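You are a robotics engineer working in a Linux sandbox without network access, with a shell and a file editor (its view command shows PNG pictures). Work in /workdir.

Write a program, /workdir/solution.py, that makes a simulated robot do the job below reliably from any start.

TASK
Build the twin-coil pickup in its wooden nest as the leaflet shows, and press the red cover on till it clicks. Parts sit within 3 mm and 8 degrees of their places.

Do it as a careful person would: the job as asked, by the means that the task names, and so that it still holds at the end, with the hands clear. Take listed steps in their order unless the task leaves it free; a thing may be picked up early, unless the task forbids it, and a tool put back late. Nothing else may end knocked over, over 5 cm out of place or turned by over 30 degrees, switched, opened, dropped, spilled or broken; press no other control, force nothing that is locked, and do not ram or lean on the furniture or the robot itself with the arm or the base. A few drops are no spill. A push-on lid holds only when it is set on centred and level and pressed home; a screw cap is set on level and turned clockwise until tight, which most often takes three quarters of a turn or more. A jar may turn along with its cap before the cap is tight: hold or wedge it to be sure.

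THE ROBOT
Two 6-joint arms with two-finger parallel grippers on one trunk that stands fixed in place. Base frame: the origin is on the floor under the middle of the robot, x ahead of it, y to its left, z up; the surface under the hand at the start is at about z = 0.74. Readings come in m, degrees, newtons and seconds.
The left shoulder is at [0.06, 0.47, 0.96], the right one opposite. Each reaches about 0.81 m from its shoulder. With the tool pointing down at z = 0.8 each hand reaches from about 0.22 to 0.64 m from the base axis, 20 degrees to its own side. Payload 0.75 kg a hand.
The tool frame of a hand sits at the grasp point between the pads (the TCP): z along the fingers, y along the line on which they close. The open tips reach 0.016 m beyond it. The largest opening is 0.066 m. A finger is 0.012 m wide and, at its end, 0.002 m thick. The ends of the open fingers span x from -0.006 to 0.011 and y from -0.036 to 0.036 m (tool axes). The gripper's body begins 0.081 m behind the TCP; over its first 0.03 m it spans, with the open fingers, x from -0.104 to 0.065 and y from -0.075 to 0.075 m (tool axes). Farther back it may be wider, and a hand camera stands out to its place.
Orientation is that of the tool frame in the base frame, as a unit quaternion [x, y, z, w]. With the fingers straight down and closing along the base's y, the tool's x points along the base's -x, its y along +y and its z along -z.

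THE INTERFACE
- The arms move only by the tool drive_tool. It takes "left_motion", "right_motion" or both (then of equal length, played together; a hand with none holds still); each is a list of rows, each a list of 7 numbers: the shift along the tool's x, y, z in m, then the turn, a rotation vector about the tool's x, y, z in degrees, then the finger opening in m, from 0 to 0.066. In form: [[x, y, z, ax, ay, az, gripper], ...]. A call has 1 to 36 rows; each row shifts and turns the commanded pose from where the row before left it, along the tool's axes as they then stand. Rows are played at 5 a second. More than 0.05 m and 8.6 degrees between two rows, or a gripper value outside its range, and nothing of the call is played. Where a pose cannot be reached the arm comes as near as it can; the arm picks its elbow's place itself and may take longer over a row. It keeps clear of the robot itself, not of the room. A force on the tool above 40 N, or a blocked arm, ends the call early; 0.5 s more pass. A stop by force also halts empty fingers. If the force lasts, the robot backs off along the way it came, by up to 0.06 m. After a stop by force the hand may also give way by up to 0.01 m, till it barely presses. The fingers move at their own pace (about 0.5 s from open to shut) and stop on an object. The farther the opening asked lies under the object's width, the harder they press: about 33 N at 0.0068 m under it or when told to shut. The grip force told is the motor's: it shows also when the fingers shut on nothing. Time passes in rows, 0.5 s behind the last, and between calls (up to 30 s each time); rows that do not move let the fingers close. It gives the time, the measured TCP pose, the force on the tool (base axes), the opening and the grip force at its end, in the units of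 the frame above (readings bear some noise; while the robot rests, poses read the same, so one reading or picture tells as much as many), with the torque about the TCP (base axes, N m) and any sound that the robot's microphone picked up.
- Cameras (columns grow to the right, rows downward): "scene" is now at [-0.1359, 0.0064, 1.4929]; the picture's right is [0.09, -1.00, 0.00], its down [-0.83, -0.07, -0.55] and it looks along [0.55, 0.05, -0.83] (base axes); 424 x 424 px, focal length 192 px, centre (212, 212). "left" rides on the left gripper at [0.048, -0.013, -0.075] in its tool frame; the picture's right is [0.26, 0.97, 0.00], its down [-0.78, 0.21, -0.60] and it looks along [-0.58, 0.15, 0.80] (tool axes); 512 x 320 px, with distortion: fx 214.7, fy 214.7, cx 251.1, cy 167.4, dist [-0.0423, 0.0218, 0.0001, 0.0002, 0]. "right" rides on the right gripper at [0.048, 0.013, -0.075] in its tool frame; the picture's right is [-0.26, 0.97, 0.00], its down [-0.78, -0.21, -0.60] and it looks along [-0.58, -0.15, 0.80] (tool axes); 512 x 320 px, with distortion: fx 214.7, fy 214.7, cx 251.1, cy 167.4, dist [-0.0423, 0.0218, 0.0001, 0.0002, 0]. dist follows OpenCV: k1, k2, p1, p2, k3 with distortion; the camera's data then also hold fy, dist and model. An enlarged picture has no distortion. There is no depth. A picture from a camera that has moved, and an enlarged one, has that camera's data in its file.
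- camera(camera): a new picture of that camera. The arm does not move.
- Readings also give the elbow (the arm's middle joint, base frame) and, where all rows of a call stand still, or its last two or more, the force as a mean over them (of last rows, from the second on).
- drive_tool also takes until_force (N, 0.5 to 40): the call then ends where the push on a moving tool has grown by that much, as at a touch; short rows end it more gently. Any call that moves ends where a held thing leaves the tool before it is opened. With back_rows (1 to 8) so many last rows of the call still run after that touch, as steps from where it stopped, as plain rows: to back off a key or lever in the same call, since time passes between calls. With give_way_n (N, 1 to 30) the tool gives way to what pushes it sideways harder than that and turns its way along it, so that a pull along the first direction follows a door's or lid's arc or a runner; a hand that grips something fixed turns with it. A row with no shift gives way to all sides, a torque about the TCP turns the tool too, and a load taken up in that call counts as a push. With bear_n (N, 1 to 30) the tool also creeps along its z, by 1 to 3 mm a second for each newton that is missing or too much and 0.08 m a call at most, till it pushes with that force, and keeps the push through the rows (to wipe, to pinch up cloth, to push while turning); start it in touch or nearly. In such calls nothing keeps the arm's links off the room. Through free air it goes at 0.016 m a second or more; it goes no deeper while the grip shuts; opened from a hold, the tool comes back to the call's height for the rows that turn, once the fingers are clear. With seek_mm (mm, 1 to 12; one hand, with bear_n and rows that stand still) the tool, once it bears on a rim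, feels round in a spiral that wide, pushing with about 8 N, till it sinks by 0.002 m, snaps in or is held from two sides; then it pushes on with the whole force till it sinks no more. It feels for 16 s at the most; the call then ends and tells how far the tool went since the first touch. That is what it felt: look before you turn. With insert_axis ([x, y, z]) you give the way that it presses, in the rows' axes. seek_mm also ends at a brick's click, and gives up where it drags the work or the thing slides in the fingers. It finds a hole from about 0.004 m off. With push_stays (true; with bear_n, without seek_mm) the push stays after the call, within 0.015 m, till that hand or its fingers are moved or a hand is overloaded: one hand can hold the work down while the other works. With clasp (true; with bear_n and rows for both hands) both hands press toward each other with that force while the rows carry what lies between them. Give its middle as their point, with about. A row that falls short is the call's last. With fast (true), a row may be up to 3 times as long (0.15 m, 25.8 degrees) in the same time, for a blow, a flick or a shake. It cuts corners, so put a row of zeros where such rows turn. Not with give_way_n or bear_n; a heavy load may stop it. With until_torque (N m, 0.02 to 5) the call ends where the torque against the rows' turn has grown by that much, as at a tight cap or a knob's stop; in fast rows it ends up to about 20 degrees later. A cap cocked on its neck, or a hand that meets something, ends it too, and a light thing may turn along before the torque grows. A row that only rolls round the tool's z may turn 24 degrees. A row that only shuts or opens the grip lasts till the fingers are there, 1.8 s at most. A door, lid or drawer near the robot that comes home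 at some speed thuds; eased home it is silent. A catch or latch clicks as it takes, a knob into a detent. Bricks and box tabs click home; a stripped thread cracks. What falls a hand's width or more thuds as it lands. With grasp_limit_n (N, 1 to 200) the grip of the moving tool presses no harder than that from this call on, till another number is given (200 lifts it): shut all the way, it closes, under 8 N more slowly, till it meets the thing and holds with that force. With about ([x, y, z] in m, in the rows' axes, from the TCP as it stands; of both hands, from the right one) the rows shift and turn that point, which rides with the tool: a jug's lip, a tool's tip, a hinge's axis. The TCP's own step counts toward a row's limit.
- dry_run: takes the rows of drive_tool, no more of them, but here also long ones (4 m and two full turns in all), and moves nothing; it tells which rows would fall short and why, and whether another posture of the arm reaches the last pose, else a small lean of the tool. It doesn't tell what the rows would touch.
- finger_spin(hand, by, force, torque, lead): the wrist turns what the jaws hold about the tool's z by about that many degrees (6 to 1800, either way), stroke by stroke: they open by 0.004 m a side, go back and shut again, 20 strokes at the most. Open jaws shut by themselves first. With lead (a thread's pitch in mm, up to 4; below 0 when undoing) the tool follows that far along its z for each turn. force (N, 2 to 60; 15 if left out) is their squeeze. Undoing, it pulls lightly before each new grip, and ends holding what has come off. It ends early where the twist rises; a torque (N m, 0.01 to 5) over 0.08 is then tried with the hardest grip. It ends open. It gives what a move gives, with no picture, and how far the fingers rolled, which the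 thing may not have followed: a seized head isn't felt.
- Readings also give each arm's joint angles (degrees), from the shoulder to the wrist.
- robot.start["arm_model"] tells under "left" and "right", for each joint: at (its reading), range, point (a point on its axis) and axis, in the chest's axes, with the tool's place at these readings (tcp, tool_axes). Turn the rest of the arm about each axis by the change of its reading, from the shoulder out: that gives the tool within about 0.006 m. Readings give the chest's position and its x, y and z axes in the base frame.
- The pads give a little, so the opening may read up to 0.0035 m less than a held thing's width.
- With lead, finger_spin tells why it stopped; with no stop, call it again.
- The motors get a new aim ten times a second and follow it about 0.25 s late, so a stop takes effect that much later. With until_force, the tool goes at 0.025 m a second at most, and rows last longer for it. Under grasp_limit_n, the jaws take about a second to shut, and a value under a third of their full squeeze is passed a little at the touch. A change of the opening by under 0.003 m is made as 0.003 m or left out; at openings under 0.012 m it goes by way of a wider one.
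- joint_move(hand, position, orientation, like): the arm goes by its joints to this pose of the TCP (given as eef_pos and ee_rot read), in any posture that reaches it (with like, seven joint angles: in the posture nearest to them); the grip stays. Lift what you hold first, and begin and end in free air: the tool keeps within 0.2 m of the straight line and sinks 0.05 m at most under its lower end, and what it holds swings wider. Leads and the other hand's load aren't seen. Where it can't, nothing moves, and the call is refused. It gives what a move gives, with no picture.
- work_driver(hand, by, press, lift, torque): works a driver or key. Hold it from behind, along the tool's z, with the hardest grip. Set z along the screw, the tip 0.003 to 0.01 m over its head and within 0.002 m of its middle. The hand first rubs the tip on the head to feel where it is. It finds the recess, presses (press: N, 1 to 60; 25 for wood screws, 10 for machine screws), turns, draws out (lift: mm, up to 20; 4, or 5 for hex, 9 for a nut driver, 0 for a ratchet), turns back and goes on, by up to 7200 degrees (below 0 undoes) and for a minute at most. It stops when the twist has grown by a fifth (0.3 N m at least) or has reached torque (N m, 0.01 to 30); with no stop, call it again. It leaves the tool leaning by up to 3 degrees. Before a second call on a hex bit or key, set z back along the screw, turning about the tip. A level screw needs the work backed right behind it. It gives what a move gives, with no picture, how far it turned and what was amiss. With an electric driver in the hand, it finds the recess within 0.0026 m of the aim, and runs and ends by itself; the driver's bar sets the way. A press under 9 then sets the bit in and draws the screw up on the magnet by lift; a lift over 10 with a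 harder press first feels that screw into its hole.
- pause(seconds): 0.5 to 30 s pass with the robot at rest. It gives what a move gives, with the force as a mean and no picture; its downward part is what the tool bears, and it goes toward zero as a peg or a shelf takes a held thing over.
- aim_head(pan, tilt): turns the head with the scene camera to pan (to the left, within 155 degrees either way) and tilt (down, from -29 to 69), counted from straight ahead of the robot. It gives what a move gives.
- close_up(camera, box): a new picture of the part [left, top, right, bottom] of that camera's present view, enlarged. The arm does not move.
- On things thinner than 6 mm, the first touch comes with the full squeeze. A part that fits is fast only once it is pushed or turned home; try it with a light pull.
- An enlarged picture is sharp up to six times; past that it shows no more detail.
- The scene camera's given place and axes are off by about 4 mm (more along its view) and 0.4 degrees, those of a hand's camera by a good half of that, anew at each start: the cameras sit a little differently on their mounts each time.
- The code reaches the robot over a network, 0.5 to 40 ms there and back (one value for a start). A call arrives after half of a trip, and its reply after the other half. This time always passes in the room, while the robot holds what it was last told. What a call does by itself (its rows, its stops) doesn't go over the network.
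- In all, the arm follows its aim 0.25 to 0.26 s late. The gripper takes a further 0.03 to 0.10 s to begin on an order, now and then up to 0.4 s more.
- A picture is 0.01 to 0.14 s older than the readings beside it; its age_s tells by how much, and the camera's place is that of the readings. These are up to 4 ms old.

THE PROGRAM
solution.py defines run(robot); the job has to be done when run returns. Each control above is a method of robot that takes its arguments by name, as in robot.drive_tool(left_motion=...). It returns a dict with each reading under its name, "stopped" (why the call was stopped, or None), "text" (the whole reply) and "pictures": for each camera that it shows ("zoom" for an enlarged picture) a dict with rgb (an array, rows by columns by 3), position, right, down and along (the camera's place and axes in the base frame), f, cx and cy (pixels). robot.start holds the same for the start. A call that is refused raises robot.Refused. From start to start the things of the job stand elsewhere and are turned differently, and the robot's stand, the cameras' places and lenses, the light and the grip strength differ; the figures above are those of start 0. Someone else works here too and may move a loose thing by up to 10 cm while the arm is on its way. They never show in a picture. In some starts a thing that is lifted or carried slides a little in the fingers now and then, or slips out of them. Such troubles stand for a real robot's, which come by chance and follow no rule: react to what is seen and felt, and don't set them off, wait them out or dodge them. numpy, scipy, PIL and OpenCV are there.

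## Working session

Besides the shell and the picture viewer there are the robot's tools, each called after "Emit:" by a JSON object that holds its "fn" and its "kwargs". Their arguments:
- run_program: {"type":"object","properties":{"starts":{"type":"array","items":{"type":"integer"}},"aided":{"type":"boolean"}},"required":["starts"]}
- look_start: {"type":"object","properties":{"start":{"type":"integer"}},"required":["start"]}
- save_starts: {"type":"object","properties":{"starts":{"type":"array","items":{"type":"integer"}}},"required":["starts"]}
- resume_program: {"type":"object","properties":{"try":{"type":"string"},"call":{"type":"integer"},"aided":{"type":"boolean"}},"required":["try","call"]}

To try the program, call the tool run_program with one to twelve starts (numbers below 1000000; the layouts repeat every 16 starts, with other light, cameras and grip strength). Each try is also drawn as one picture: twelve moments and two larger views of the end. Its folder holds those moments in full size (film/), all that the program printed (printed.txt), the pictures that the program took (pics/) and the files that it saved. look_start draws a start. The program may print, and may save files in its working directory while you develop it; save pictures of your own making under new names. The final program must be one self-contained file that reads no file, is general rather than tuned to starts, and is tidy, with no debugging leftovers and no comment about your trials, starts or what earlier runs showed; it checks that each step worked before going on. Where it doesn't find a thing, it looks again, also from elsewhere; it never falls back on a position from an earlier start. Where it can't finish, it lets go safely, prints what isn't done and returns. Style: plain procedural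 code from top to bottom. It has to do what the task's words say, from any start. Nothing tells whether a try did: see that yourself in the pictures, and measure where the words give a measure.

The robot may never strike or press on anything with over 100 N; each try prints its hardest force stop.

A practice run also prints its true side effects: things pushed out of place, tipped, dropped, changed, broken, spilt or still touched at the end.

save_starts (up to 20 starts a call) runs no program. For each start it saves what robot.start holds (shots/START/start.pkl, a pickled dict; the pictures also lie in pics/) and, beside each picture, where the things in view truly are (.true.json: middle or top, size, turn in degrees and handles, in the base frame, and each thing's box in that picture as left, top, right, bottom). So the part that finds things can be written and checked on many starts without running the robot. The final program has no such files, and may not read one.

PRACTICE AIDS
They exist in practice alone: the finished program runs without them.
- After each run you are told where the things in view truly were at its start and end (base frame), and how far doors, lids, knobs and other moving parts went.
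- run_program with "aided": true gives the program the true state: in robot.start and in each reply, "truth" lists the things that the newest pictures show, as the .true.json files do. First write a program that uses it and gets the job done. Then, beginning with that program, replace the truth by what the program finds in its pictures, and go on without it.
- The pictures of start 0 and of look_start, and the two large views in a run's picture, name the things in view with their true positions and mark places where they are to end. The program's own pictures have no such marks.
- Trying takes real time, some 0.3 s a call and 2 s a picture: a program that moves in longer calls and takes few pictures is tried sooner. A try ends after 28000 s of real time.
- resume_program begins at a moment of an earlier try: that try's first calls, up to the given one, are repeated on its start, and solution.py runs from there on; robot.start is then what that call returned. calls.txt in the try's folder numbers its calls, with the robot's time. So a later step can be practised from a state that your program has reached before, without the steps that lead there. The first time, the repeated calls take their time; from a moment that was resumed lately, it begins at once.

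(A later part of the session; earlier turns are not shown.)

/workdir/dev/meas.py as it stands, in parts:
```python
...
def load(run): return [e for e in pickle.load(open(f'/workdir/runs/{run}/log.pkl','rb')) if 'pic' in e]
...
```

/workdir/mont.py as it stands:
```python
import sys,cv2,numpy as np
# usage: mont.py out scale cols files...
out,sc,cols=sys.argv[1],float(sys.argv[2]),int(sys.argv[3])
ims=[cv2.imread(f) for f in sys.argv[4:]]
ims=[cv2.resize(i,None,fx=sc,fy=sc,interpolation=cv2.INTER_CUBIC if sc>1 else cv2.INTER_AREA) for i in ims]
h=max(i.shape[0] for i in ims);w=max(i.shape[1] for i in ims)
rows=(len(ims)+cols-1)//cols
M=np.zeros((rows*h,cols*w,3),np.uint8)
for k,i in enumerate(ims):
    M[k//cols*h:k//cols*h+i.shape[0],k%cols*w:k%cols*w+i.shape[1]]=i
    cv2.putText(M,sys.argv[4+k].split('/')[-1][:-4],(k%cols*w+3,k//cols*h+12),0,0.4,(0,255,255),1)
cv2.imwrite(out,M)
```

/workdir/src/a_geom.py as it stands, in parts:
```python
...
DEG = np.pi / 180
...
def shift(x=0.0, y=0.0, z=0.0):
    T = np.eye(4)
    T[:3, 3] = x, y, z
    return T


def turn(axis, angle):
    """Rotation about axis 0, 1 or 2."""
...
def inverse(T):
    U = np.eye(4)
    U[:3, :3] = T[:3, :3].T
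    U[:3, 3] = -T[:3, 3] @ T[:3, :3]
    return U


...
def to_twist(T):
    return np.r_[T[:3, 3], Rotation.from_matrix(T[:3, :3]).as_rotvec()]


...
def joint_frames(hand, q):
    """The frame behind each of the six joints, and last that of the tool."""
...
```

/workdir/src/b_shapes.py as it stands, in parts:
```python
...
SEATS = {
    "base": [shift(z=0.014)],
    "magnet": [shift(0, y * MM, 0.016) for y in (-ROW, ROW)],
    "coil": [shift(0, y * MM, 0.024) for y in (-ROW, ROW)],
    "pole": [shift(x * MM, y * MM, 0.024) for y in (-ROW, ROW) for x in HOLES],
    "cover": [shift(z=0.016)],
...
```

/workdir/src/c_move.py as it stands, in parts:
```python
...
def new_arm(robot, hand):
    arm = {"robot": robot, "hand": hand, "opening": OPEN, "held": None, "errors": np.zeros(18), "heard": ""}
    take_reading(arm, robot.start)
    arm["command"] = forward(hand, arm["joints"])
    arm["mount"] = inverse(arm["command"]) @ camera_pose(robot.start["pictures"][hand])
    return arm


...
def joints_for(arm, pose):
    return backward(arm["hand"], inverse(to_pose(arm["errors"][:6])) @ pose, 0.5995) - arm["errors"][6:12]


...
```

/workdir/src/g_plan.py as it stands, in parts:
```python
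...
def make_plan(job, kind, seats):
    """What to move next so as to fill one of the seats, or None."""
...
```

```bash
cd /workdir && cat src/h_work.py dev/dbg.py dev/show.py dev/plansim.py dev/off.py build.py
```

```text
# ---------------------------------------------------------------- keeping track of the loose parts

def note_things(job, view):
    """Replaces what is known of the loose parts by what a view shows of them."""
    found = detect(tinted(job, view), job["nest"], fixed_solids(job))
    trace("survey", view, solids_of(found), np.eye(4))
    for thing in found:
        twins = [t for t in job["things"] if t["kind"] == thing["kind"] and np.linalg.norm(middle(t) - middle(thing)) < 9 * MM]
        if all(t["worth"] < thing["worth"] for t in twins):
            job["things"] = [t for t in job["things"] if not any(t is twin for twin in twins)] + [thing]


def survey(job):
    """Looks over the whole kit with the scene camera."""
    for arm in job["arms"].values():
        park(arm)
    job["things"] = []
    for x, y in lattice([-0.12, 0.17], [-0.08, 0.07]):
        note_things(job, scene_view(job, apply(job["nest"], lattice([x - 0.18, x + 0.18], [y - 0.1, y + 0.1], [0]))))
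    log("survey", [(t["kind"], np.round(middle(t) / MM).astype(int).tolist(), round(float(t["worth"]), 2)) for t in job["things"]])


def forget(job, thing):
    job["things"] = [t for t in job["things"] if t is not thing]


def surroundings(kind, pose, margin):
    return (apply(pose, part_points(kind))[:, None] + lattice([-margin, margin], [-margin, margin], [0])).reshape(-1, 3)


# ---------------------------------------------------------------- picking

def hover_height(job, tool, body):
    """How far above a pose the hand is clear of all that is near, even if it arrives a little off."""
    return max(0, overlap(job, widen(height_map(job), 5 * MM), apply(tool, body))) + 10 * MM


def check_thing(job, arm, thing):
    """Measures a loose part with the hand's camera. Tells whether it is there."""
    kind, screens = thing["kind"], all_solids(job, thing)
    view = hand_view(arm, surroundings(kind, thing["pose"], 0.02))
    flat = kind == "pole" or (tilt_of(thing["pose"]) < DEG and kind != "base")
    spread = FLAT * [1, 1, 1.5, 1, 1, 1] if flat else TILTED
    pose, share = measure(view, kind, thing["pose"], spread, 6 * MM, screens, (-0.06, 0, 0.06))
    trace("check_" + kind, view, [(SHAPES[kind], np.eye(4))], pose, share, screens, prior=thing["pose"])
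    log("check", kind, share, tw(inverse(thing["pose"]) @ pose))
    thing["pose"] = pose
    return share > 0.5


def pick(job, arm, plan):
    """Takes the plan's part. Tells whether the hand now holds it."""
    thing, hold = plan["thing"], plan["hold"]
    arm["opening"] = plan["opening"]
    expected = thing["pose"] @ plan["aspect"] @ hold["tool"]
    if not travel(job, arm, shift(z=hover_height(job, expected, hand_points(arm["opening"]))) @ expected):
        return False
    if not check_thing(job, arm, thing):
        forget(job, thing)
        return False
    goal = thing["pose"] @ plan["aspect"] @ hold["tool"]
    if np.abs(to_twist(inverse(expected) @ goal) / SMALL).max() > 4:
        return False
    short = lower(arm, goal, TIP)
    before = miss(arm, goal, TIP)  # DEBUG
    if short < 2.5 * MM:
        set_fingers(arm, 0)
    log("grip", short / MM, "width", arm["width"] / MM, before / SMALL, miss(arm, goal, TIP) / SMALL)
    if not -4.5 * MM < arm["width"] - hold["width"] < 3 * MM:
        set_fingers(arm, plan["opening"])
        rise(arm, 0.03)
        return False
    off = to_twist(shift(*-TIP) @ inverse(tool_pose(arm)) @ goal @ shift(*TIP)) * [1, 0, 1, 0, 1, 0]
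    arm["held"] = {"kind": thing["kind"], "pose": shift(*TIP) @ to_pose(off) @ shift(*-TIP) @ inverse(hold["tool"]), "width": arm["width"]}
    forget(job, thing)
    return True


# ---------------------------------------------------------------- placing

IN_HAND = np.array([2 * MM, 0.5 * MM, 1 * MM, 0.02, 0.06, 0.02])
IN_SEAT = np.array([1 * MM, 1 * MM, 0.4 * MM, 0.003, 0.003, 0.015])


def holds(arm):
    return arm["held"] is not None and arm["width"] > arm["held"]["width"] - 3 * MM


def check_held(arm, view):
    """Measures how the part sits in the fingers. Returns the share of its edges that were found."""
    held = arm["held"]
    pinch = shift(*apply(inverse(held["pose"]), TIP))
    group = [(SHAPES[held["kind"]], inverse(pinch))]
    pose, share, _ = locate(view, group, view["tool"] @ held["pose"] @ pinch, IN_HAND, 2 * MM)
    trace("held_" + held["kind"], view, group, pose, share, prior=view["tool"] @ held["pose"] @ pinch)
    log("held", share, tw(inverse(view["tool"] @ held["pose"] @ pinch) @ pose))
    if share > 0.4:
        held["pose"] = inverse(view["tool"]) @ pose @ inverse(pinch)
    return share


def seat_shift(job, arm, view, target):
    """How the part that is to take the held one stands, against where it should."""
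    kind = {"base": "nest", "pole": "coil"}.get(arm["held"]["kind"], "base")
    stack = [{"kind": "nest", "pose": job["nest"]}] + job["built"]
    taker = min([t for t in stack if t["kind"] == kind], key=lambda t: distance(t["pose"], target))
    screens = solids_of([t for t in stack if t is not taker]) + [(SHAPES[arm["held"]["kind"]], view["tool"] @ arm["held"]["pose"])]
    pose, share, _ = locate(view, [(SHAPES[kind], np.eye(4))], taker["pose"], IN_SEAT, 2 * MM, screens=screens)
    trace("seat_" + kind, view, [(SHAPES[kind], np.eye(4))], pose, share, screens, prior=taker["pose"])
    log("seat", kind, share, tw(inverse(taker["pose"]) @ pose))
    return pose @ inverse(taker["pose"]) if share > 0.4 else np.eye(4)


def let_go(arm, extra=RELEASE):
    set_fingers(arm, min(OPEN, arm["width"] + extra + 2 * MM))
    arm["held"] = None


def insert(job, arm, plan):
    """Lowers the held part into its seat, lifting it and looking again if it catches. Tells whether it went in."""
    held, kind = arm["held"], arm["held"]["kind"]
    target = plan["target"]
    for attempt in range(6):
        goal = target @ inverse(held["pose"])
        if not travel(job, arm, shift(z=DEPTHS[kind] + (18 if kind == "cover" else 11) * MM) @ goal) or not holds(arm):
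            return False
        view = hand_view(arm, np.vstack([surroundings(kind, target, 0.02), apply(tool_pose(arm) @ held["pose"], part_points(kind))]))
        check_held(arm, view)
        target = seat_shift(job, arm, view, target) @ plan["target"]
        goal = target @ inverse(held["pose"])
        stop = hand_stop(job, height_maps(job), goal, arm["width"])
        short = stop + lower(arm, shift(z=stop) @ goal, held["pose"][:3, 3])
        log("insert", kind, attempt, "short", short / MM, "stop", stop / MM, "width", arm["width"] / MM)
        trace("down_" + kind, hand_view(arm, surroundings(kind, target, 0.02)), [(SHAPES[kind], held["pose"])], tool_pose(arm))
        if short < 0.65 * DEPTHS[kind]:
            return True
    return False


def check_seat(job, arm, kind, seat):
    """Measures a part at its seat. Returns its pose and the share of its edges that were found."""
    view = hand_view(arm, surroundings(kind, seat, 0.015))
    pose, share = measure(view, kind, seat, TILTED * 0.3, 3 * MM, fixed_solids(job))
    trace("after_" + kind, view, [(SHAPES[kind], np.eye(4))], pose, share, fixed_solids(job), prior=seat)
    log("after", kind, share, tw(inverse(seat) @ pose))
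    return pose, share


def set_aside(job, arm, plan):
    held = arm["held"]
    goal = plan["target"] @ inverse(held["pose"])
    if travel(job, arm, shift(z=0.012) @ goal):
        lower(arm, shift(z=-MM) @ goal, TIP)
    job["things"].append(dict(plan["thing"], pose=plan["target"]))
    let_go(arm, 0.01)
    rise(arm, 0.03)


def fill_seats(job, kind):
    seats = [s for s in SEATS[kind] if not any(t["kind"] == kind and distance(t["pose"], job["nest"] @ s) < 3 * MM for t in job["built"])]
    for _ in range(len(seats) + 5):
        if not seats:
            break
        checkpoint(job)
        plan = make_plan(job, kind, seats)
        if not plan:
            survey(job)
            continue
        arm = call_up(job, plan["hand"])
        log("PLAN", plan["thing"]["kind"], middle(plan["thing"]) / MM, plan["hand"], plan["hold"]["tag"], "cost", plan["cost"], "aside" if plan["seat"] is None else plan["seat"][:2, 3] / MM)
        if not pick(job, arm, plan):
            continue
        if plan["seat"] is None:
            set_aside(job, arm, plan)
            continue
        insert(job, arm, plan)
        let_go(arm)
        rise(arm, 0.03)
        check_seat(job, arm, kind, job["nest"] @ plan["seat"])
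        job["built"].append({"kind": kind, "pose": job["nest"] @ plan["seat"]})
        seats = [s for s in seats if s is not plan["seat"]]
    return not seats


def run(robot):
    robot = Spy(robot)  # DEBUG
    job = {"robot": robot, "arms": {hand: new_arm(robot, hand) for hand in SIDE}, "things": [], "built": []}
    for arm in job["arms"].values():
        park(arm)
    find_kit(job)
    log("nest", tw(job["nest"]))
    survey(job)
    for hand in SIDE:
        calibrate(job, call_up(job, hand))
    for kind in SEATS:
        if not fill_seats(job, kind):
            break
    for arm in job["arms"].values():
        park(arm)

# ---- debugging aids (development builds only)
import pickle, sys, os, time
np.set_printoptions(precision=2, suppress=True, linewidth=220)
DBG = {"n": 0, "calls": 0, "t": 0, "truth": None}
def log(*a):
    if "f" not in DBG: DBG["f"] = open("out.txt", "a")
    print(f"[{DBG['calls']} {DBG['t']:.0f}s]", *[round(float(x), 2) if isinstance(x, (float, np.floating)) else x for x in a], file=DBG["f"], flush=True)
def tw(T): return to_twist(T) / np.repeat([MM, DEG], 3)
def trace(tag, view, group, pose, share=0, screens=(), **extra):
    os.makedirs("dbg", exist_ok=True)
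    DBG["n"] += 1
    name = f"dbg/{DBG['n']:03d}_{DBG['calls']}_{tag}"
    v = {k: x for k, x in view.items() if k not in ("colour", "maps", "tint", "clear", "rgb")}
    v["png"] = cv2.imencode(".png", view["rgb"].astype(np.uint8))[1]
    names = lambda G: [(next((k for k in SHAPES if SHAPES[k] is f), f), a) for f, a in G]
    pickle.dump(dict(view=v, group=names(group), pose=pose, share=share, screens=names(screens), truth=DBG["truth"], **extra), open(name + ".pkl", "wb"))
class Spy:
    def __init__(s, robot): s.r = robot; s.start = robot.start; s.Refused = robot.Refused
    def __getattr__(s, name):
        def call(**kw):
            r = getattr(s.r, name)(**kw)
            DBG["calls"] += 1
            DBG["t"] = r.get("time", DBG["t"])
            if r.get("truth") and r.get("pictures"): DBG["truth"] = r["truth"]
            extra = [l for l in r["text"].split("\n") if l.strip() and "joints allow" not in l and not l.startswith(("left_", "right_", "chest", "head", "time"))]
            if name not in ("camera", "close_up") and (extra or r["stopped"]): log("REPLY", name, r["stopped"], extra)
            return r
        return call
def checkpoint(job):
    os.makedirs("ck", exist_ok=True)
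    j = dict(job, robot=None, arms={h: dict(a, robot=None) for h, a in job["arms"].items()}, start=job["robot"].start)
    pickle.dump(j, open(f"ck/{DBG['calls']}.pkl", "wb")); log("CHECKPOINT")
def restore(robot, path):
    job = pickle.load(open(path, "rb")); robot.start = job.pop("start"); job["robot"] = robot
    for a in job["arms"].values(): a["robot"] = robot
    DBG["calls"] = int(os.path.basename(path)[:-4])
    return job
exec(open('/workdir/dev/off.py').read())
def loadtrace(f):
    d=pickle.load(open(f,'rb'));v=d['view'];rgb=cv2.imdecode(v['png'],1).astype(np.float32)
    v.update(rgb=rgb,colour=cv2.GaussianBlur(rgb@OPPONENT.T,(0,0),0.6),maps={})
    for k in('group','screens'): d[k]=[(SHAPES[f] if isinstance(f,str) else f,a) for f,a in d[k]]
    return d
def panel(f,s=1,d=None,dots=True):
    d=d or loadtrace(f);v=d['view']
    im=cv2.resize(v['rgb'][:,:,::-1].astype(np.uint8),None,fx=s,fy=s,interpolation=cv2.INTER_AREA if s<1 else cv2.INTER_CUBIC)
    if d['group'] and dots: draw(v,d['group'],d['pose'],im,screens=d['screens'],s=s)
    cv2.putText(im,f.split('/')[-3].split('start')[-1]+':'+f.split('/')[-1][:-4]+f" {d['share']:.2f}",(2,12),0,.45,(255,0,255));return im
def sheet(ims,cols,out='/tmp/m.png'):
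    H,W=max(i.shape[0] for i in ims),max(i.shape[1] for i in ims)
    ims=[cv2.copyMakeBorder(i,0,H-i.shape[0],0,W-i.shape[1],0) for i in ims];ims+=[ims[0]*0]*(-len(ims)%cols)
    cv2.imwrite(out,np.vstack([np.hstack(ims[k:k+cols]) for k in range(0,len(ims),cols)]))
if __name__=='__main__' and sys.argv[0].endswith('show.py'):
    # show.py run scale cols patterns...
    fs=sorted(f for p in sys.argv[4:] for f in glob.glob(f'/workdir/runs/{sys.argv[1]}/dbg/'+(f'{int(p):03d}_*' if p.isdigit() else f'*{p}*')))
    sheet([panel(f,float(sys.argv[2])) for f in fs],int(sys.argv[3]))
exec(open('/workdir/dev/off.py').read())
L=pickle.load(open('/workdir/dev/things.pkl','rb'))
for s in map(int,sys.argv[1:]):
    N,th=L[s];job=fakejob(N);job['things']=th;t0=time.time();o=[]
    for kind in SEATS:
        seats=list(SEATS[kind])
        for _ in range(len(seats)+5):
            if not seats: break
            p=make_plan(job,kind,seats)
            if not p: o.append(kind.upper()+' NONE');job['built']+=[dict(kind=kind,pose=N@x) for x in seats];break
            g=p['hold']['tag']
            o.append(f"{p['thing']['kind'][:3]}{'' if p['seat'] is not None else '-ASIDE'+str(g[[0,4,5]])}:{p['hand'][0]}{g[3]:.0f}/{p['cost']:.0f}")
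            if p['seat'] is None: p['thing']['pose']=p['target']
            else:
                seats=[x for x in seats if x is not p['seat']];job['things']=[t for t in job['things'] if t is not p['thing']];job['built'].append(dict(kind=kind,pose=N@p['seat']))
    print(s,f'{time.time()-t0:.0f}s',' '.join(o),flush=True)
import pickle,sys,json,glob,time
for f in sorted(glob.glob('/workdir/src/*.py')): exec(compile(open(f).read(),f,'exec'))
np.set_printoptions(precision=2,suppress=True,linewidth=190)
OPP=np.array([[.33,.34,.33],[1,-1,0],[-.5,-.5,1]],np.float32)
def mkview(p):
    C=np.eye(4);C[:3,:3]=Rotation.from_matrix(np.c_[p['right'],p['down'],p['along']]).as_matrix();C[:3,3]=p['position']
    return dict(rgb=p['rgb'],colour=cv2.GaussianBlur(p['rgb'].astype(np.float32)@OPP.T,(0,0),0.6),f=p['f'],centre=np.array([p['cx'],p['cy']])-0.5,pose=C,fingers=np.zeros((0,6,4)))
def loadpic(f):
    p=json.load(open(f+'.json'));p['rgb']=cv2.imread(f+'.png')[:,:,::-1].copy();return p
def draw(view,group,pose,im=None,col=(0,255,255),screens=(),s=2):
    if im is None: im=cv2.resize(view['rgb'][:,:,::-1],None,fx=s,fy=s,interpolation=cv2.INTER_CUBIC)
    e=visible_edges(view,group,pose,screens)
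    for u in project(view,apply(pose,e[:,:3]))[0]: cv2.circle(im,tuple(np.round(((u+.5)*s-.5)*8).astype(int).tolist()),6,col,-1,cv2.LINE_AA,3)
    return im
def ldir(s): return f'/workdir/runs/004_start{s}' if 1<=s<=8 else f'/workdir/runs/005_start{s}'
def kindof(t): return next((k for k in ['base','magnet','coil','pole','cover'] if k in t['name']),None)
def ltruth(s):
    T={}
    for L in json.load(open(ldir(s)+'/truth.json')):
        for t in L: T[tuple(t['centre'])]=t
    return [t for t in T.values() if kindof(t)]
def scatter(sets,w=260,h=240,title=''):
    im=np.full((h,w,3),255,np.uint8);A=np.vstack([np.c_[x,y] for x,y in sets]);lo,hi=A.min(0),A.max(0)+1e-9
    f=lambda p:(int(10+(p[0]-lo[0])/(hi[0]-lo[0])*(w-20)),int(h-10-(p[1]-lo[1])/(hi[1]-lo[1])*(h-30)))
    cv2.line(im,f((0,lo[1])),f((0,hi[1])),(200,200,200));cv2.line(im,f((lo[0],0)),f((hi[0],0)),(200,200,200))
    for (x,y),c in zip(sets,[(255,0,0),(0,0,255),(0,150,0),(0,0,0)]):
        for p in zip(x,y): cv2.circle(im,f(p),2,c,-1)
    cv2.putText(im,f'{title} x {lo[0]:.2f}..{hi[0]:.2f} y {lo[1]:.2f}..{hi[1]:.2f}',(2,12),0,.38,(0,0,0));return im
def jac(h,q):
    frames = joint_frames(h,q)
    axes = [F[:3, 1] if j in (1, 2, 4) else -SIDE[h] * F[:3, 2] for j, F in enumerate(frames[:6])]
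    return np.array([np.r_[np.cross(a, frames[-1][:3,3] - F[:3, 3]), a] for a, F in zip(axes, frames)]).T
def log(*a): print(*[round(float(x),2) if isinstance(x,(float,np.floating)) else x for x in a])
def trace(*a,**k): pass
def tw(T): return to_twist(T)/SMALL
class FakeRobot: start=pickle.load(open('/workdir/shots/3/start.pkl','rb'))
def fakejob(N): return {"robot":FakeRobot,"arms":{h:new_arm(FakeRobot,h) for h in SIDE},"things":[],"built":[],"nest":N}
import glob,sys,re
src=''.join(open(f).read() for f in sorted(glob.glob('/workdir/src/*.py')))
if len(sys.argv)>1 and sys.argv[1]=='final':
    src=''.join(l for l in src.splitlines(True) if not re.match(r'\s*(log|trace|checkpoint)\(',l) and '# DEBUG' not in l)
    src=src.rstrip()+'\n'
else:
    src+=open('/workdir/dev/dbg.py').read()
    for f in sys.argv[1:]: src+=open(f).read()
open('/workdir/solution.py','w').write(src);compile(src,'s','exec');print(len(src.splitlines()),'lines')
```

```bash
cd /workdir && grep -v "step\|CHECKP" runs/019_start4/out.txt | cut -c1-330 | sed -n 1,75p; python3 dev/show.py 019_start4 1 3 after_ down_
```

```text
[5 8s] nest [433.95 -65.21 740.     0.     0.    90.19]
[9 8s] survey [('coil', [521, -231, 747], 0.99), ('magnet', [601, -243, 744], 0.98), ('pole', [593, -161, 751], 0.92), ('pole', [524, -135, 751], 0.84), ('pole', [346, 89, 751], 0.91), ('pole', [603, 89, 751], 0.89), ('pole', [361, 133, 751], 0.69), ('base', [328, -129, 749], 0.85), ('coil', [375, -256, 747], 0.97), ('magnet', [
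[25 78s] calibrated left 7 7 [ 1.76 -1.99  0.56 -0.67 -0.66 -0.64 -0.87  0.27  0.04  2.    1.01  0.86  0.44 -0.8  -0.03  0.12 -0.35 -0.13] [0.31 0.21 0.34 0.47 0.33 0.33 0.33 0.86 2.34 0.61 1.42 0.83 1.14 0.84]
[43 142s] calibrated right 7 7 [ 1.59 -1.1   0.54  0.78 -0.29  0.48 -0.55  0.24 -0.07  1.42  1.   -0.44  0.29  1.03 -1.19  0.53 -0.15  0.46] [0.54 0.44 0.4  0.43 0.38 0.33 0.58 1.14 0.58 1.09 0.9  0.98 1.03 0.96]
[43 142s] PLAN base [ 327.78 -128.81  748.74] right [ 27. -42.   0.  30.   0.   0.] cost 0.13 [0. 0.]
[45 154s] check base 0.88 [ 0.13 -1.94  1.13 -0.05 -0.16  0.07]
[51 160s] grip -0.3 width 25.6 [-0.47 -0.94  0.3  -0.41  0.02  0.01] [-0.24 -1.07  0.47 -0.48 -0.13  0.04]
[53 166s] held 0.84 [ 0.15 -0.3  -0.36 -0.35 -0.22 -0.34]
[53 166s] seat nest 0.77 [-0.03 -0.2   0.09 -0.01  0.01 -0.01]
[58 171s] insert base 0 short 4.21 stop 0.0 width 25.6
[61 174s] held 0.84 [-0.06  0.01  0.37  0.2  -0.42 -0.08]
[61 174s] seat nest 0.79 [-0.13 -0.25 -0.02  0.    0.04  0.04]
[69 181s] insert base 1 short 0.74 stop 0.0 width 25.6
[73 184s] after base 0.9 [ 0.07 -1.11  0.86  0.03 -0.06  0.08]
[73 184s] PLAN magnet [ 600.75 -243.09  744.  ] right [12.  0.  0. 25.  0.  0.] cost 0.1 [ 0.  11.6]
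[75 189s] check magnet 0.77 [ 0.84 -1.68 -0.2   0.03 -0.01  0.41]
[79 193s] grip 0.38 width 10.8 [ 0.11 -0.11 -0.38 -0.52  0.09  0.18] [ 0.15  0.33 -0.04 -0.34  0.04  0.09]
[81 198s] held 0.81 [-0.42  0.24 -0.13 -0.97 -0.4  -0.1 ]
[81 198s] seat base 0.88 [-0.11 -0.56  0.15  0.02 -0.03  0.03]
[85 202s] insert magnet 0 short 1.37 stop 1.08 width 10.8
[89 204s] after magnet 0.98 [-0.53 -0.46  0.72  1.53 -2.03 -0.5 ]
[89 204s] PLAN magnet [ 282.55 -230.77  744.  ] right [12.  0.  0. 25.  0.  0.] cost 0.1 [  0.  -11.6]
[91 210s] check magnet 0.85 [-0.58 -0.87 -0.15  0.04  0.    0.02]
[96 215s] grip -0.86 width 10.8 [-0.03 -0.5   0.86 -0.8   0.3   0.09] [-0.13 -0.6   0.96 -0.8   0.3   0.09]
[98 222s] held 0.92 [-0.05  0.1  -0.08 -1.01 -0.01 -0.02]
[98 222s] seat base 0.86 [-0.6  -0.39  0.19  0.02 -0.04 -0.05]
[104 228s] insert magnet 0 short 2.42 stop 1.98 width 10.8
[108 230s] after magnet 0.99 [-0.9  -1.03  1.7   0.69 -1.13  0.36]
[108 230s] PLAN coil [ 520.83 -230.77  746.99] right [22.  0.  0. 25.  0.  0.] cost 0.1 [ 0.  11.6]
[110 234s] check coil 0.8 [ 0.6   0.93  0.39 -0.    0.03 -0.13]
[114 238s] grip -0.06 width 21.5 [ 0.73 -0.42  0.06 -0.52 -0.4   0.11] [ 0.71 -0.68  0.2  -0.7  -0.37  0.03]
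[116 243s] held 0.83 [-1.55 -0.19 -0.3   0.49 -1.08  0.32]
[116 243s] seat base 0.83 [ 0.92 -0.87  0.13 -0.03 -0.01 -0.04]
[123 250s] insert coil 0 short 0.48 stop 0.0 width 21.5
[127 252s] after coil 0.82 [-0.67 -2.12  0.03 -3.38  1.57  0.03]
[127 252s] PLAN coil [ 374.68 -255.57  746.99] right [22.  0.  0. 25.  0.  0.] cost 0.1 [  0.  -11.6]
[129 258s] check coil 0.8 [ 0.96 -0.77  0.09 -0.01  0.05  0.09]
[134 263s] grip -0.73 width 21.5 [ 0.16  0.29  0.73 -0.63 -0.26 -0.17] [ 0.16  0.29  0.83 -0.63 -0.26 -0.16]
[136 268s] held 0.75 [-0.35 -0.2   0.13  0.15 -0.78  0.27]
[136 268s] seat base 0.6 [ 1.81 -0.65  0.01 -0.01 -0.01 -0.29]
[141 273s] insert coil 0 short 7.06 stop 6.51 width 21.5
[145 275s] after coil 0.85 [ 0.27 -0.05  1.75 -1.56  1.47  0.03]
[145 275s] PLAN pole [ 593.05 -161.01  750.6 ] right [ 9.  0.  0. 25.  0.  0.] cost 0.1 [-28.5  11.6]
[147 280s] check pole 0.97 [ 0.08  1.04 -0.07  0.01 -0.    1.82]
[149 282s] grip 0.41 width 8.0 [ 2.32  1.09 -0.41  0.49 -0.12  0.34] [ 0.8   0.03 -1.18  0.21  0.31  0.17]
[152 292s] held 0.97 [-2.19 -0.09 -0.05  0.41  0.41  0.01]
[152 292s] seat coil 0.8 [ 0.06  1.27  0.02 -0.01  0.   -0.68]
[158 298s] insert pole 0 short 3.86 stop 3.24 width 8.0
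[162 300s] after pole 0.99 [ 0.46  0.47 -0.5   0.97  1.04 -0.01]
[163 305s] PLAN pole [346.11  89.24 750.6 ] left [ 9.  0.  0. 35.  0.  0.] cost 0.31 [28.5 11.6]
[165 316s] REPLY drive_tool None ["left hand out of reach, approached as far as the arm can: row 15 (row 15: the arm would meet the robot's body; short by 0.008 m and 4.0 degrees)"]
[165 316s] joint_move refused
[165 316s] PLAN pole [346.11  89.24 750.6 ] left [ 9.  0.  0. 35.  0.  0.] cost 0.31 [28.5 11.6]
[166 318s] REPLY drive_tool None ["left hand out of reach, approached as far as the arm can: row 4 (row 4: the arm would meet the robot's body; short by 0.009 m and 3.0 degrees)"]
[166 318s] joint_move refused
[166 318s] PLAN pole [346.11  89.24 750.6 ] left [ 9.  0.  0. 35.  0.  0.] cost 0.31 [28.5 11.6]
[167 319s] REPLY drive_tool None ["left hand out of reach, approached as far as the arm can: row 4 (row 4: the arm would meet the robot's body; short by 0.005 m and 2.0 degrees)"]
[167 319s] joint_move refused
[167 319s] PLAN pole [346.11  89.24 750.6 ] left [ 9.  0.  0. 35.  0.  0.] cost 0.31 [28.5 11.6]
[168 321s] REPLY drive_tool None ["left hand out of reach, approached as far as the arm can: row 4 (row 4: the arm would meet the robot's body; short by 0.006 m and 2.0 degrees)"]
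[168 321s] joint_move refused
[168 321s] PLAN pole [346.11  89.24 750.6 ] left [ 9.  0.  0. 35.  0.  0.] cost 0.31 [28.5 11.6]
[169 322s] REPLY drive_tool None ["left hand out of reach, approached as far as the arm can: row 4 (row 4: the arm would meet the robot's body; short by 0.008 m and 2.0 degrees)"]
[169 322s] joint_move refused
[169 322s] PLAN pole [346.11  89.24 750.6 ] left [ 9.  0.  0. 35.  0.  0.] cost 0.31 [28.5 11.6]
[170 324s] REPLY drive_tool None ["left hand out of reach, approached as far as the arm can: row 4 (row 4: the arm would meet the robot's body; short by 0.009 m and 2.0 degrees)"]
[170 324s] joint_move refused
[170 324s] PLAN pole [346.11  89.24 750.6 ] left [ 9.  0.  0. 35.  0.  0.] cost 0.31 [28.5 11.6]
[171 326s] REPLY drive_tool None ["left hand out of reach, approached as far as the arm can: row 4 (row 4: the arm would meet the robot's body; short by 0.007 m and 2.0 degrees)"]
[171 326s] joint_move refused
[171 326s] PLAN pole [346.11  89.24 750.6 ] left [ 9.  0.  0. 35.  0.  0.] cost 0.31 [28.5 11.6]
[172 327s] REPLY drive_tool None ["left hand out of reach, approached as far as the arm can: row 5 (row 5: the arm would meet the robot's body; short by 0.021 m and 2.0 degrees)"]
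[172 327s] joint_move refused
[172 327s] PLAN pole [346.11  89.24 750.6 ] left [ 9.  0.  0. 35.  0.  0.] cost 0.31 [28.5 11.6]
[173 329s] REPLY drive_tool None ["left hand out of reach, approached as far as the arm can: row 4 (row 4: the arm would meet the robot's body; short by 0.009 m and 1.0 degrees)"]
```

View /tmp/m.png

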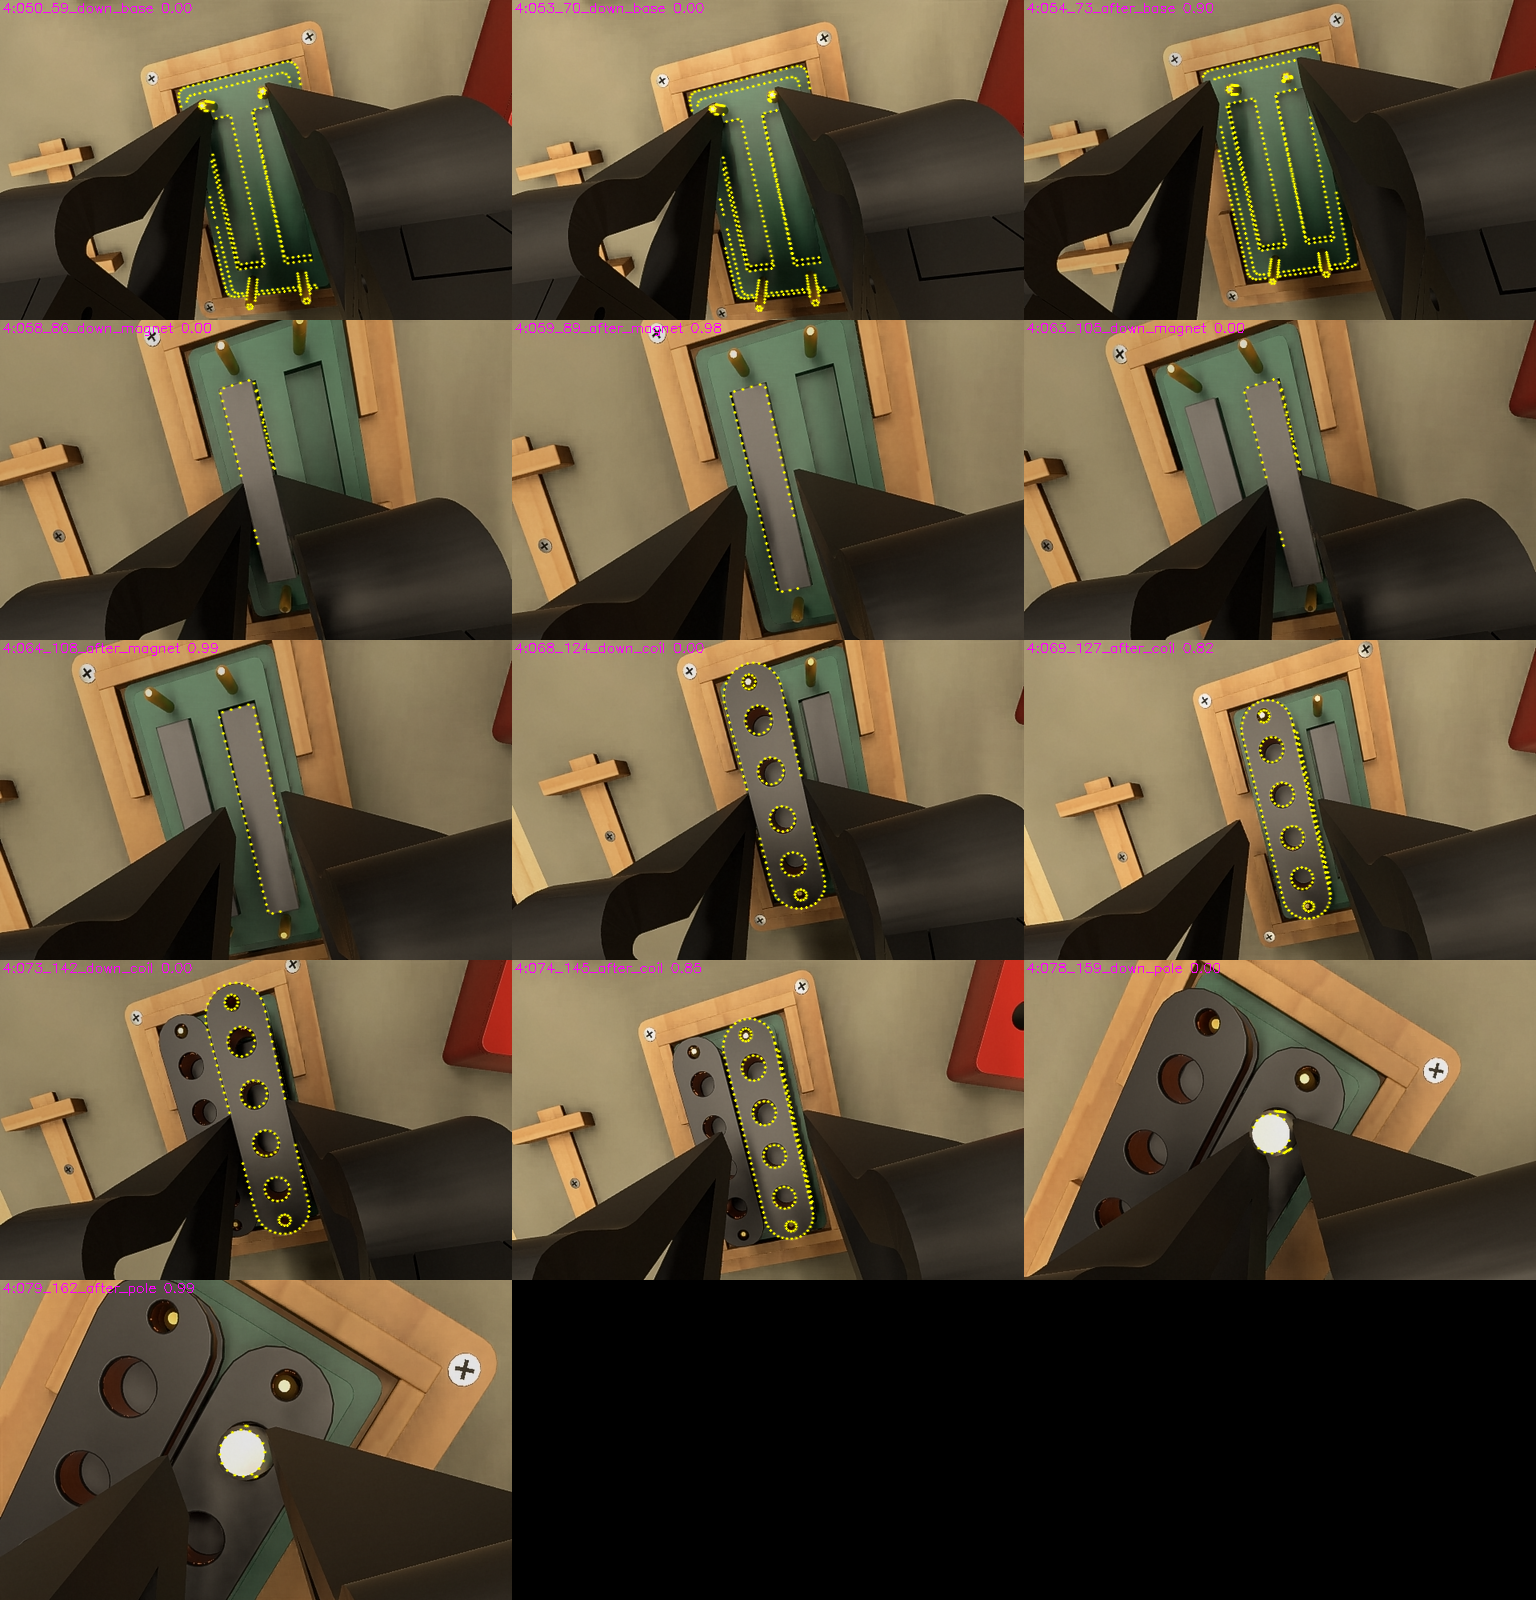

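```bash
cd /workdir && sed -n 163,168p runs/019_start4/calls.txt | cut -c1-400; ls runs/019_start4 runs/019_start4/ck runs/019_start4/film; cat > /tmp/a.py <<'E'
exec(open('/workdir/dev/off.py').read())
job=pickle.load(open('/workdir/runs/019_start4/ck/162.pkl','rb'))
p=make_plan(job,'pole',SEATS['pole'][:4]+SEATS['pole'][5:])
arm=job['arms'][p['hand']]
T=p['thing']['pose']@p['aspect']@p['hold']['tool'];print(T, joints_for(arm,T)/DEG)
for c in (165,166,172):
    j=pickle.load(open(f'/workdir/runs/019_start4/ck/{c}.pkl','rb'));a=j['arms']['left'];print(c,a['joints']/DEG,[F[:3,3] for F in joint_frames('left',a['joints'])][2:])
print(arm['joints']/DEG)
E
python3 /tmp/a.py
```

```text
163 304.7 s drive_tool
164 312.5 s drive_tool
165 316.1 s drive_tool
166 317.7 s drive_tool
167 319.2 s drive_tool
168 320.8 s drive_tool
runs/019_start4:
calls.txt
ck
dbg
film
film.png
out.txt
pics
printed.txt
solution.py

runs/019_start4/ck:
108.pkl
127.pkl
145.pkl
162.pkl
165.pkl
166.pkl
167.pkl
168.pkl
169.pkl
170.pkl
171.pkl
172.pkl
173.pkl
174.pkl
175.pkl
43.pkl
73.pkl
89.pkl

runs/019_start4/film:
00_0s.png
01_17s.png
02_55s.png
03_71s.png
04_96s.png
05_119s.png
06_154s.png
07_189s.png
08_222s.png
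09_260s.png
10_305s.png
11_339s.png
[[ 0.82  0.    0.57  0.33]
 [ 0.   -1.    0.    0.09]
 [ 0.57  0.   -0.82  0.76]
 [ 0.    0.    0.    1.  ]] [ 69.04  36.08 107.45 -62.33  36.57 -64.28]
165 [ 66.67  29.91 108.09 -56.79  39.88 -63.1 ] [array([0.14, 0.29, 1.19]), array([0.22, 0.1 , 0.97]), array([0.22, 0.1 , 0.97]), array([0.22, 0.1 , 0.97]), array([0.34, 0.1 , 0.81])]
166 [ 66.85  29.94 107.88 -56.67  39.6  -63.84] [array([0.14, 0.28, 1.19]), array([0.22, 0.1 , 0.97]), array([0.22, 0.1 , 0.97]), array([0.22, 0.1 , 0.97]), array([0.34, 0.09, 0.81])]
172 [ 68.84  29.21 107.76 -56.73  38.96 -70.41] [array([0.13, 0.29, 1.19]), array([0.21, 0.09, 0.97]), array([0.21, 0.09, 0.97]), array([0.21, 0.09, 0.97]), array([0.32, 0.08, 0.81])]
[ -0.86 -22.41 123.13   0.9   78.36 113.87]
```

```bash
cd /workdir && cat > /tmp/x.py <<'E'

def run(robot):
    out=[]
    for hand in ("left",):
        arm=new_arm(robot,hand)
        for y in (-0.1,0,0.1,0.2,0.3):
            for lean,spin,z in ((35,0,.76),(35,179,.76),(35,90,.76),(0,0,.76),(55,0,.76),(35,0,.86)):
                T=shift(0.42,y,z)@turn(1,np.pi-lean*DEG)@turn(2,spin*DEG)
                if lean==0: T[0,3]=0.32
                a=to_twist(inverse(arm["command"])@T);b=to_twist(inverse(T)@shift(-0.01)@T)
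                rows=[list(a[:3])+list(a[3:]/DEG)+[0.02]]+[list(b[:3])+[0,0,0,0.02]]*25
                try: t=robot.dry_run(**{hand+"_motion":[[float(v) for v in r] for r in rows]})["text"]
                except robot.Refused as e: t="REF "+str(e)
                out.append((hand,y,lean,spin,z,T,t))
    pickle.dump(out,open("o.pkl","wb"))
    robot.aim_head(pan=0,tilt=69);robot.camera(camera="scene")
E
python3 build.py /tmp/x.py
```

```text
1411 lines
```

Emit:
{"fn": "run_program", "kwargs": {"starts": [4], "aided": true}}

```text
start 4: the program ran to its end; ended at 2 s after 32 calls; force stops 0; side effects: none; picture: runs/020_start4/film.png
truly, at the start (base frame, m): green pickup base middle [0.323, -0.119, 0.759], turned 45.0 degrees; grey bar magnet middle [0.595, -0.233, 0.744], turned 47.0 degrees; wound coil middle [0.37, -0.245, 0.747], turned -5.0 degrees; grey bar magnet middle [0.278, -0.22, 0.744], turned -120.0 degrees; wound coil middle [0.516, -0.22, 0.747], turned -91.0 degrees; steel pole piece middle [0.555, -0.118, 0.75], turned -84.0 degrees; steel pole piece middle [0.6, 0.1, 0.75], turned -149.0 degrees; steel pole piece middle [0.358, 0.144, 0.75], turned -160.0 degrees; steel pole piece middle [0.588, -0.151, 0.75], turned -1.0 degrees; steel pole piece middle [0.343, 0.1, 0.75], turned 112.0 degrees; steel pole piece middle [0.558, 0.159, 0.75], turned 118.0 degrees; steel pole piece middle [0.52, -0.124, 0.75], turned -28.0 degrees; red pickup cover middle [0.574, -0.011, 0.754], turned -112.0 degrees; silver knurled nut middle [0.325, 0.255, 0.744], turned -90.0 degrees; silver knurled nut middle [0.385, 0.255, 0.744], turned -90.0 degrees; silver knurled nut middle [0.445, 0.255, 0.744], turned -90.0 degrees
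truly, at the end (base frame, m): green pickup base middle [0.323, -0.119, 0.759], turned 45.0 degrees; grey bar magnet middle [0.595, -0.233, 0.744], turned 47.0 degrees; wound coil middle [0.37, -0.245, 0.747], turned -5.0 degrees; grey bar magnet middle [0.278, -0.22, 0.744], turned -120.0 degrees; wound coil middle [0.516, -0.22, 0.747], turned -91.0 degrees; steel pole piece middle [0.555, -0.118, 0.75], turned -84.0 degrees; steel pole piece middle [0.6, 0.1, 0.75], turned -149.0 degrees; steel pole piece middle [0.358, 0.144, 0.75], turned -160.0 degrees; steel pole piece middle [0.588, -0.151, 0.75], turned -1.0 degrees; steel pole piece middle [0.343, 0.1, 0.75], turned 112.0 degrees; steel pole piece middle [0.558, 0.159, 0.75], turned 118.0 degrees; steel pole piece middle [0.52, -0.124, 0.75], turned -28.0 degrees; red pickup cover middle [0.574, -0.011, 0.754], turned -112.0 degrees; silver knurled nut middle [0.325, 0.255, 0.744], turned -90.0 degrees; silver knurled nut middle [0.385, 0.255, 0.744], turned -90.0 degrees; silver knurled nut middle [0.445, 0.255, 0.744], turned -90.0 degrees
```

```bash
cd /workdir && cat > /tmp/a.py <<'E'
import pickle,re
o=pickle.load(open('runs/020_start4/o.pkl','rb'))
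print(o[0][-1][:700])
for h,y,lean,spin,z,T,t in o:
    print(y,lean,spin,z,t[:150].replace('\n','|'))
E
python3 /tmp/a.py; ls runs/020_start4/pics; python3 mont.py /tmp/m.png 1 2 runs/020_start4/pics/*032*scene.png runs/019_start4/film/11_339s.png
```

```text
left hand would fall short: row 1, 2, 3, 4, 5, 6, 7, 8, 16, 17, 18, 19, 20, 21, 22, 23, 24, 25, 26 (row 1: joint 2 at its end (1 is at the shoulder); short by 0.042 m and 5.0 degrees; no clear posture reaches the last pose from here)
-0.1 35 0 0.76 left hand would fall short: row 1, 2, 3, 4, 5, 6, 7, 8, 16, 17, 18, 19, 20, 21, 22, 23, 24, 25, 26 (row 1: joint 2 at its end (1 is at the shoulder); 
-0.1 35 179 0.76 left hand would fall short: row 1, 2, 3, 4, 5, 6, 7, 8, 9, 10, 11, 12, 13, 14, 15, 16, 17, 18, 19, 20, 21, 22, 23, 24, 25, 26 (row 1: joint 2 at its e
-0.1 35 90 0.76 left hand would fall short: row 1, 2, 3, 4, 5, 6, 7, 8, 14, 15, 16, 17, 18, 19, 20, 21, 22, 23, 24, 25, 26 (row 1: joint 2 at its end (1 is at the sho
-0.1 0 0 0.76 left hand would fall short: row 1, 2, 3, 4, 5, 6, 7, 13, 14, 15, 16, 17, 18, 19, 20, 21, 22, 23, 24, 25, 26 (row 1: joint 2 at its end (1 is at the sh
-0.1 55 0 0.76 left hand would fall short: row 1, 2, 3, 4, 5, 6, 7, 8, 9, 10, 11, 12, 13, 14, 15, 16, 17, 18, 19, 20, 21, 22, 23, 24, 25, 26 (row 1: joint 2 at its e
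-0.1 35 0 0.86 left hand would fall short: row 1, 2, 3, 4, 5 (row 1: the arm is stretched; short by 0.038 m and 5.0 degrees; another posture of the arm reaches the l
0 35 0 0.76 left hand would fall short: row 16, 17, 18, 19, 20, 21, 22, 23, 24, 25, 26 (row 16: the arm would meet the robot's body; short by 0.005 m and 0.0 degr
0 35 179 0.76 left hand would fall short: row 10, 11, 12, 13, 14, 15, 16, 17, 18, 19, 20, 21, 22, 23, 24, 25, 26 (row 10: the arm would meet the robot's body; short
0 35 90 0.76 left hand would fall short: row 15, 16, 17, 18, 19, 20, 21, 22, 23, 24, 25, 26 (row 15: the arm would meet the robot's body; short by 0.012 m and 0.0 
0 0 0 0.76 left hand would fall short: row 13, 14, 15, 16, 17, 18, 19, 20, 21, 22, 23, 24, 25, 26 (row 13: the arm would meet the robot's body; short by 0.004 m 
0 55 0 0.76 left hand would fall short: row 10, 11, 12, 13, 14, 15, 16, 17, 18, 19, 20, 21, 22, 23, 24, 25, 26 (row 10: the arm would meet the robot's body; short
0 35 0 0.86 every row is in reach
0.1 35 0 0.76 left hand would fall short: row 16, 17, 18, 19, 20, 21, 22, 23, 24, 25, 26 (row 16: the arm would meet the robot's body; short by 0.006 m and 0.0 degr
0.1 35 179 0.76 left hand would fall short: row 10, 11, 12, 13, 14, 15, 16, 17, 18, 19, 20, 21, 22, 23, 24, 25, 26 (row 10: the arm would meet the robot's body; short
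0.1 35 90 0.76 left hand would fall short: row 15, 16, 17, 18, 19, 20, 21, 22, 23, 24, 25, 26 (row 15: the arm would meet the robot's body; short by 0.012 m and 0.0 
0.1 0 0 0.76 left hand would fall short: row 13, 14, 15, 16, 17, 18, 19, 20, 21, 22, 23, 24, 25, 26 (row 13: the arm would meet the robot's body; short by 0.004 m 
0.1 55 0 0.76 left hand would fall short: row 10, 11, 12, 13, 14, 15, 16, 17, 18, 19, 20, 21, 22, 23, 24, 25, 26 (row 10: the arm would meet the robot's body; short
0.1 35 0 0.86 every row is in reach
0.2 35 0 0.76 left hand would fall short: row 16, 17, 18, 19, 20, 21, 22, 23, 24, 25, 26 (row 16: the arm would meet the robot's body; short by 0.005 m and 0.0 degr
0.2 35 179 0.76 left hand would fall short: row 10, 11, 12, 13, 14, 15, 16, 17, 18, 19, 20, 21, 22, 23, 24, 25, 26 (row 10: the arm would meet the robot's body; short
0.2 35 90 0.76 left hand would fall short: row 15, 16, 17, 18, 19, 20, 21, 22, 23, 24, 25, 26 (row 15: the arm would meet the robot's body; short by 0.012 m and 0.0 
0.2 0 0 0.76 left hand would fall short: row 13, 14, 15, 16, 17, 18, 19, 20, 21, 22, 23, 24, 25, 26 (row 13: the arm would meet the robot's body; short by 0.004 m 
0.2 55 0 0.76 left hand would fall short: row 11, 12, 13, 14, 15, 16, 17, 18, 19, 20, 21, 22, 23, 24, 25, 26 (row 11: the arm would meet the robot's body; short by 
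0.2 35 0 0.86 every row is in reach
0.3 35 0 0.76 left hand would fall short: row 16, 17, 18, 19, 20, 21, 22, 23, 24, 25, 26 (row 16: the arm would meet the robot's body; short by 0.005 m and 0.0 degr
0.3 35 179 0.76 left hand would fall short: row 10, 11, 12, 13, 14, 15, 16, 17, 18, 19, 20, 21, 22, 23, 24, 25, 26 (row 10: the arm would meet the robot's body; short
0.3 35 90 0.76 left hand would fall short: row 15, 16, 17, 18, 19, 20, 21, 22, 23, 24, 25, 26 (row 15: the arm would meet the robot's body; short by 0.012 m and 0.0 
0.3 0 0 0.76 left hand would fall short: row 11, 12, 13, 14, 15, 16, 17, 18, 19, 20, 21, 22, 23, 24, 25, 26 (row 11: the arm would meet the robot's body; short by 
0.3 55 0 0.76 left hand would fall short: row 5, 6, 7, 8, 9, 10, 11, 12, 13, 14, 15, 16, 17, 18, 19, 20, 21, 22, 23, 24, 25, 26 (row 5: joint 6 at its end (1 is at 
0.3 35 0 0.86 every row is in reach
000_left.json
000_left.png
000_right.json
000_right.png
000_scene.json
000_scene.png
032_scene.json
032_scene.png
```

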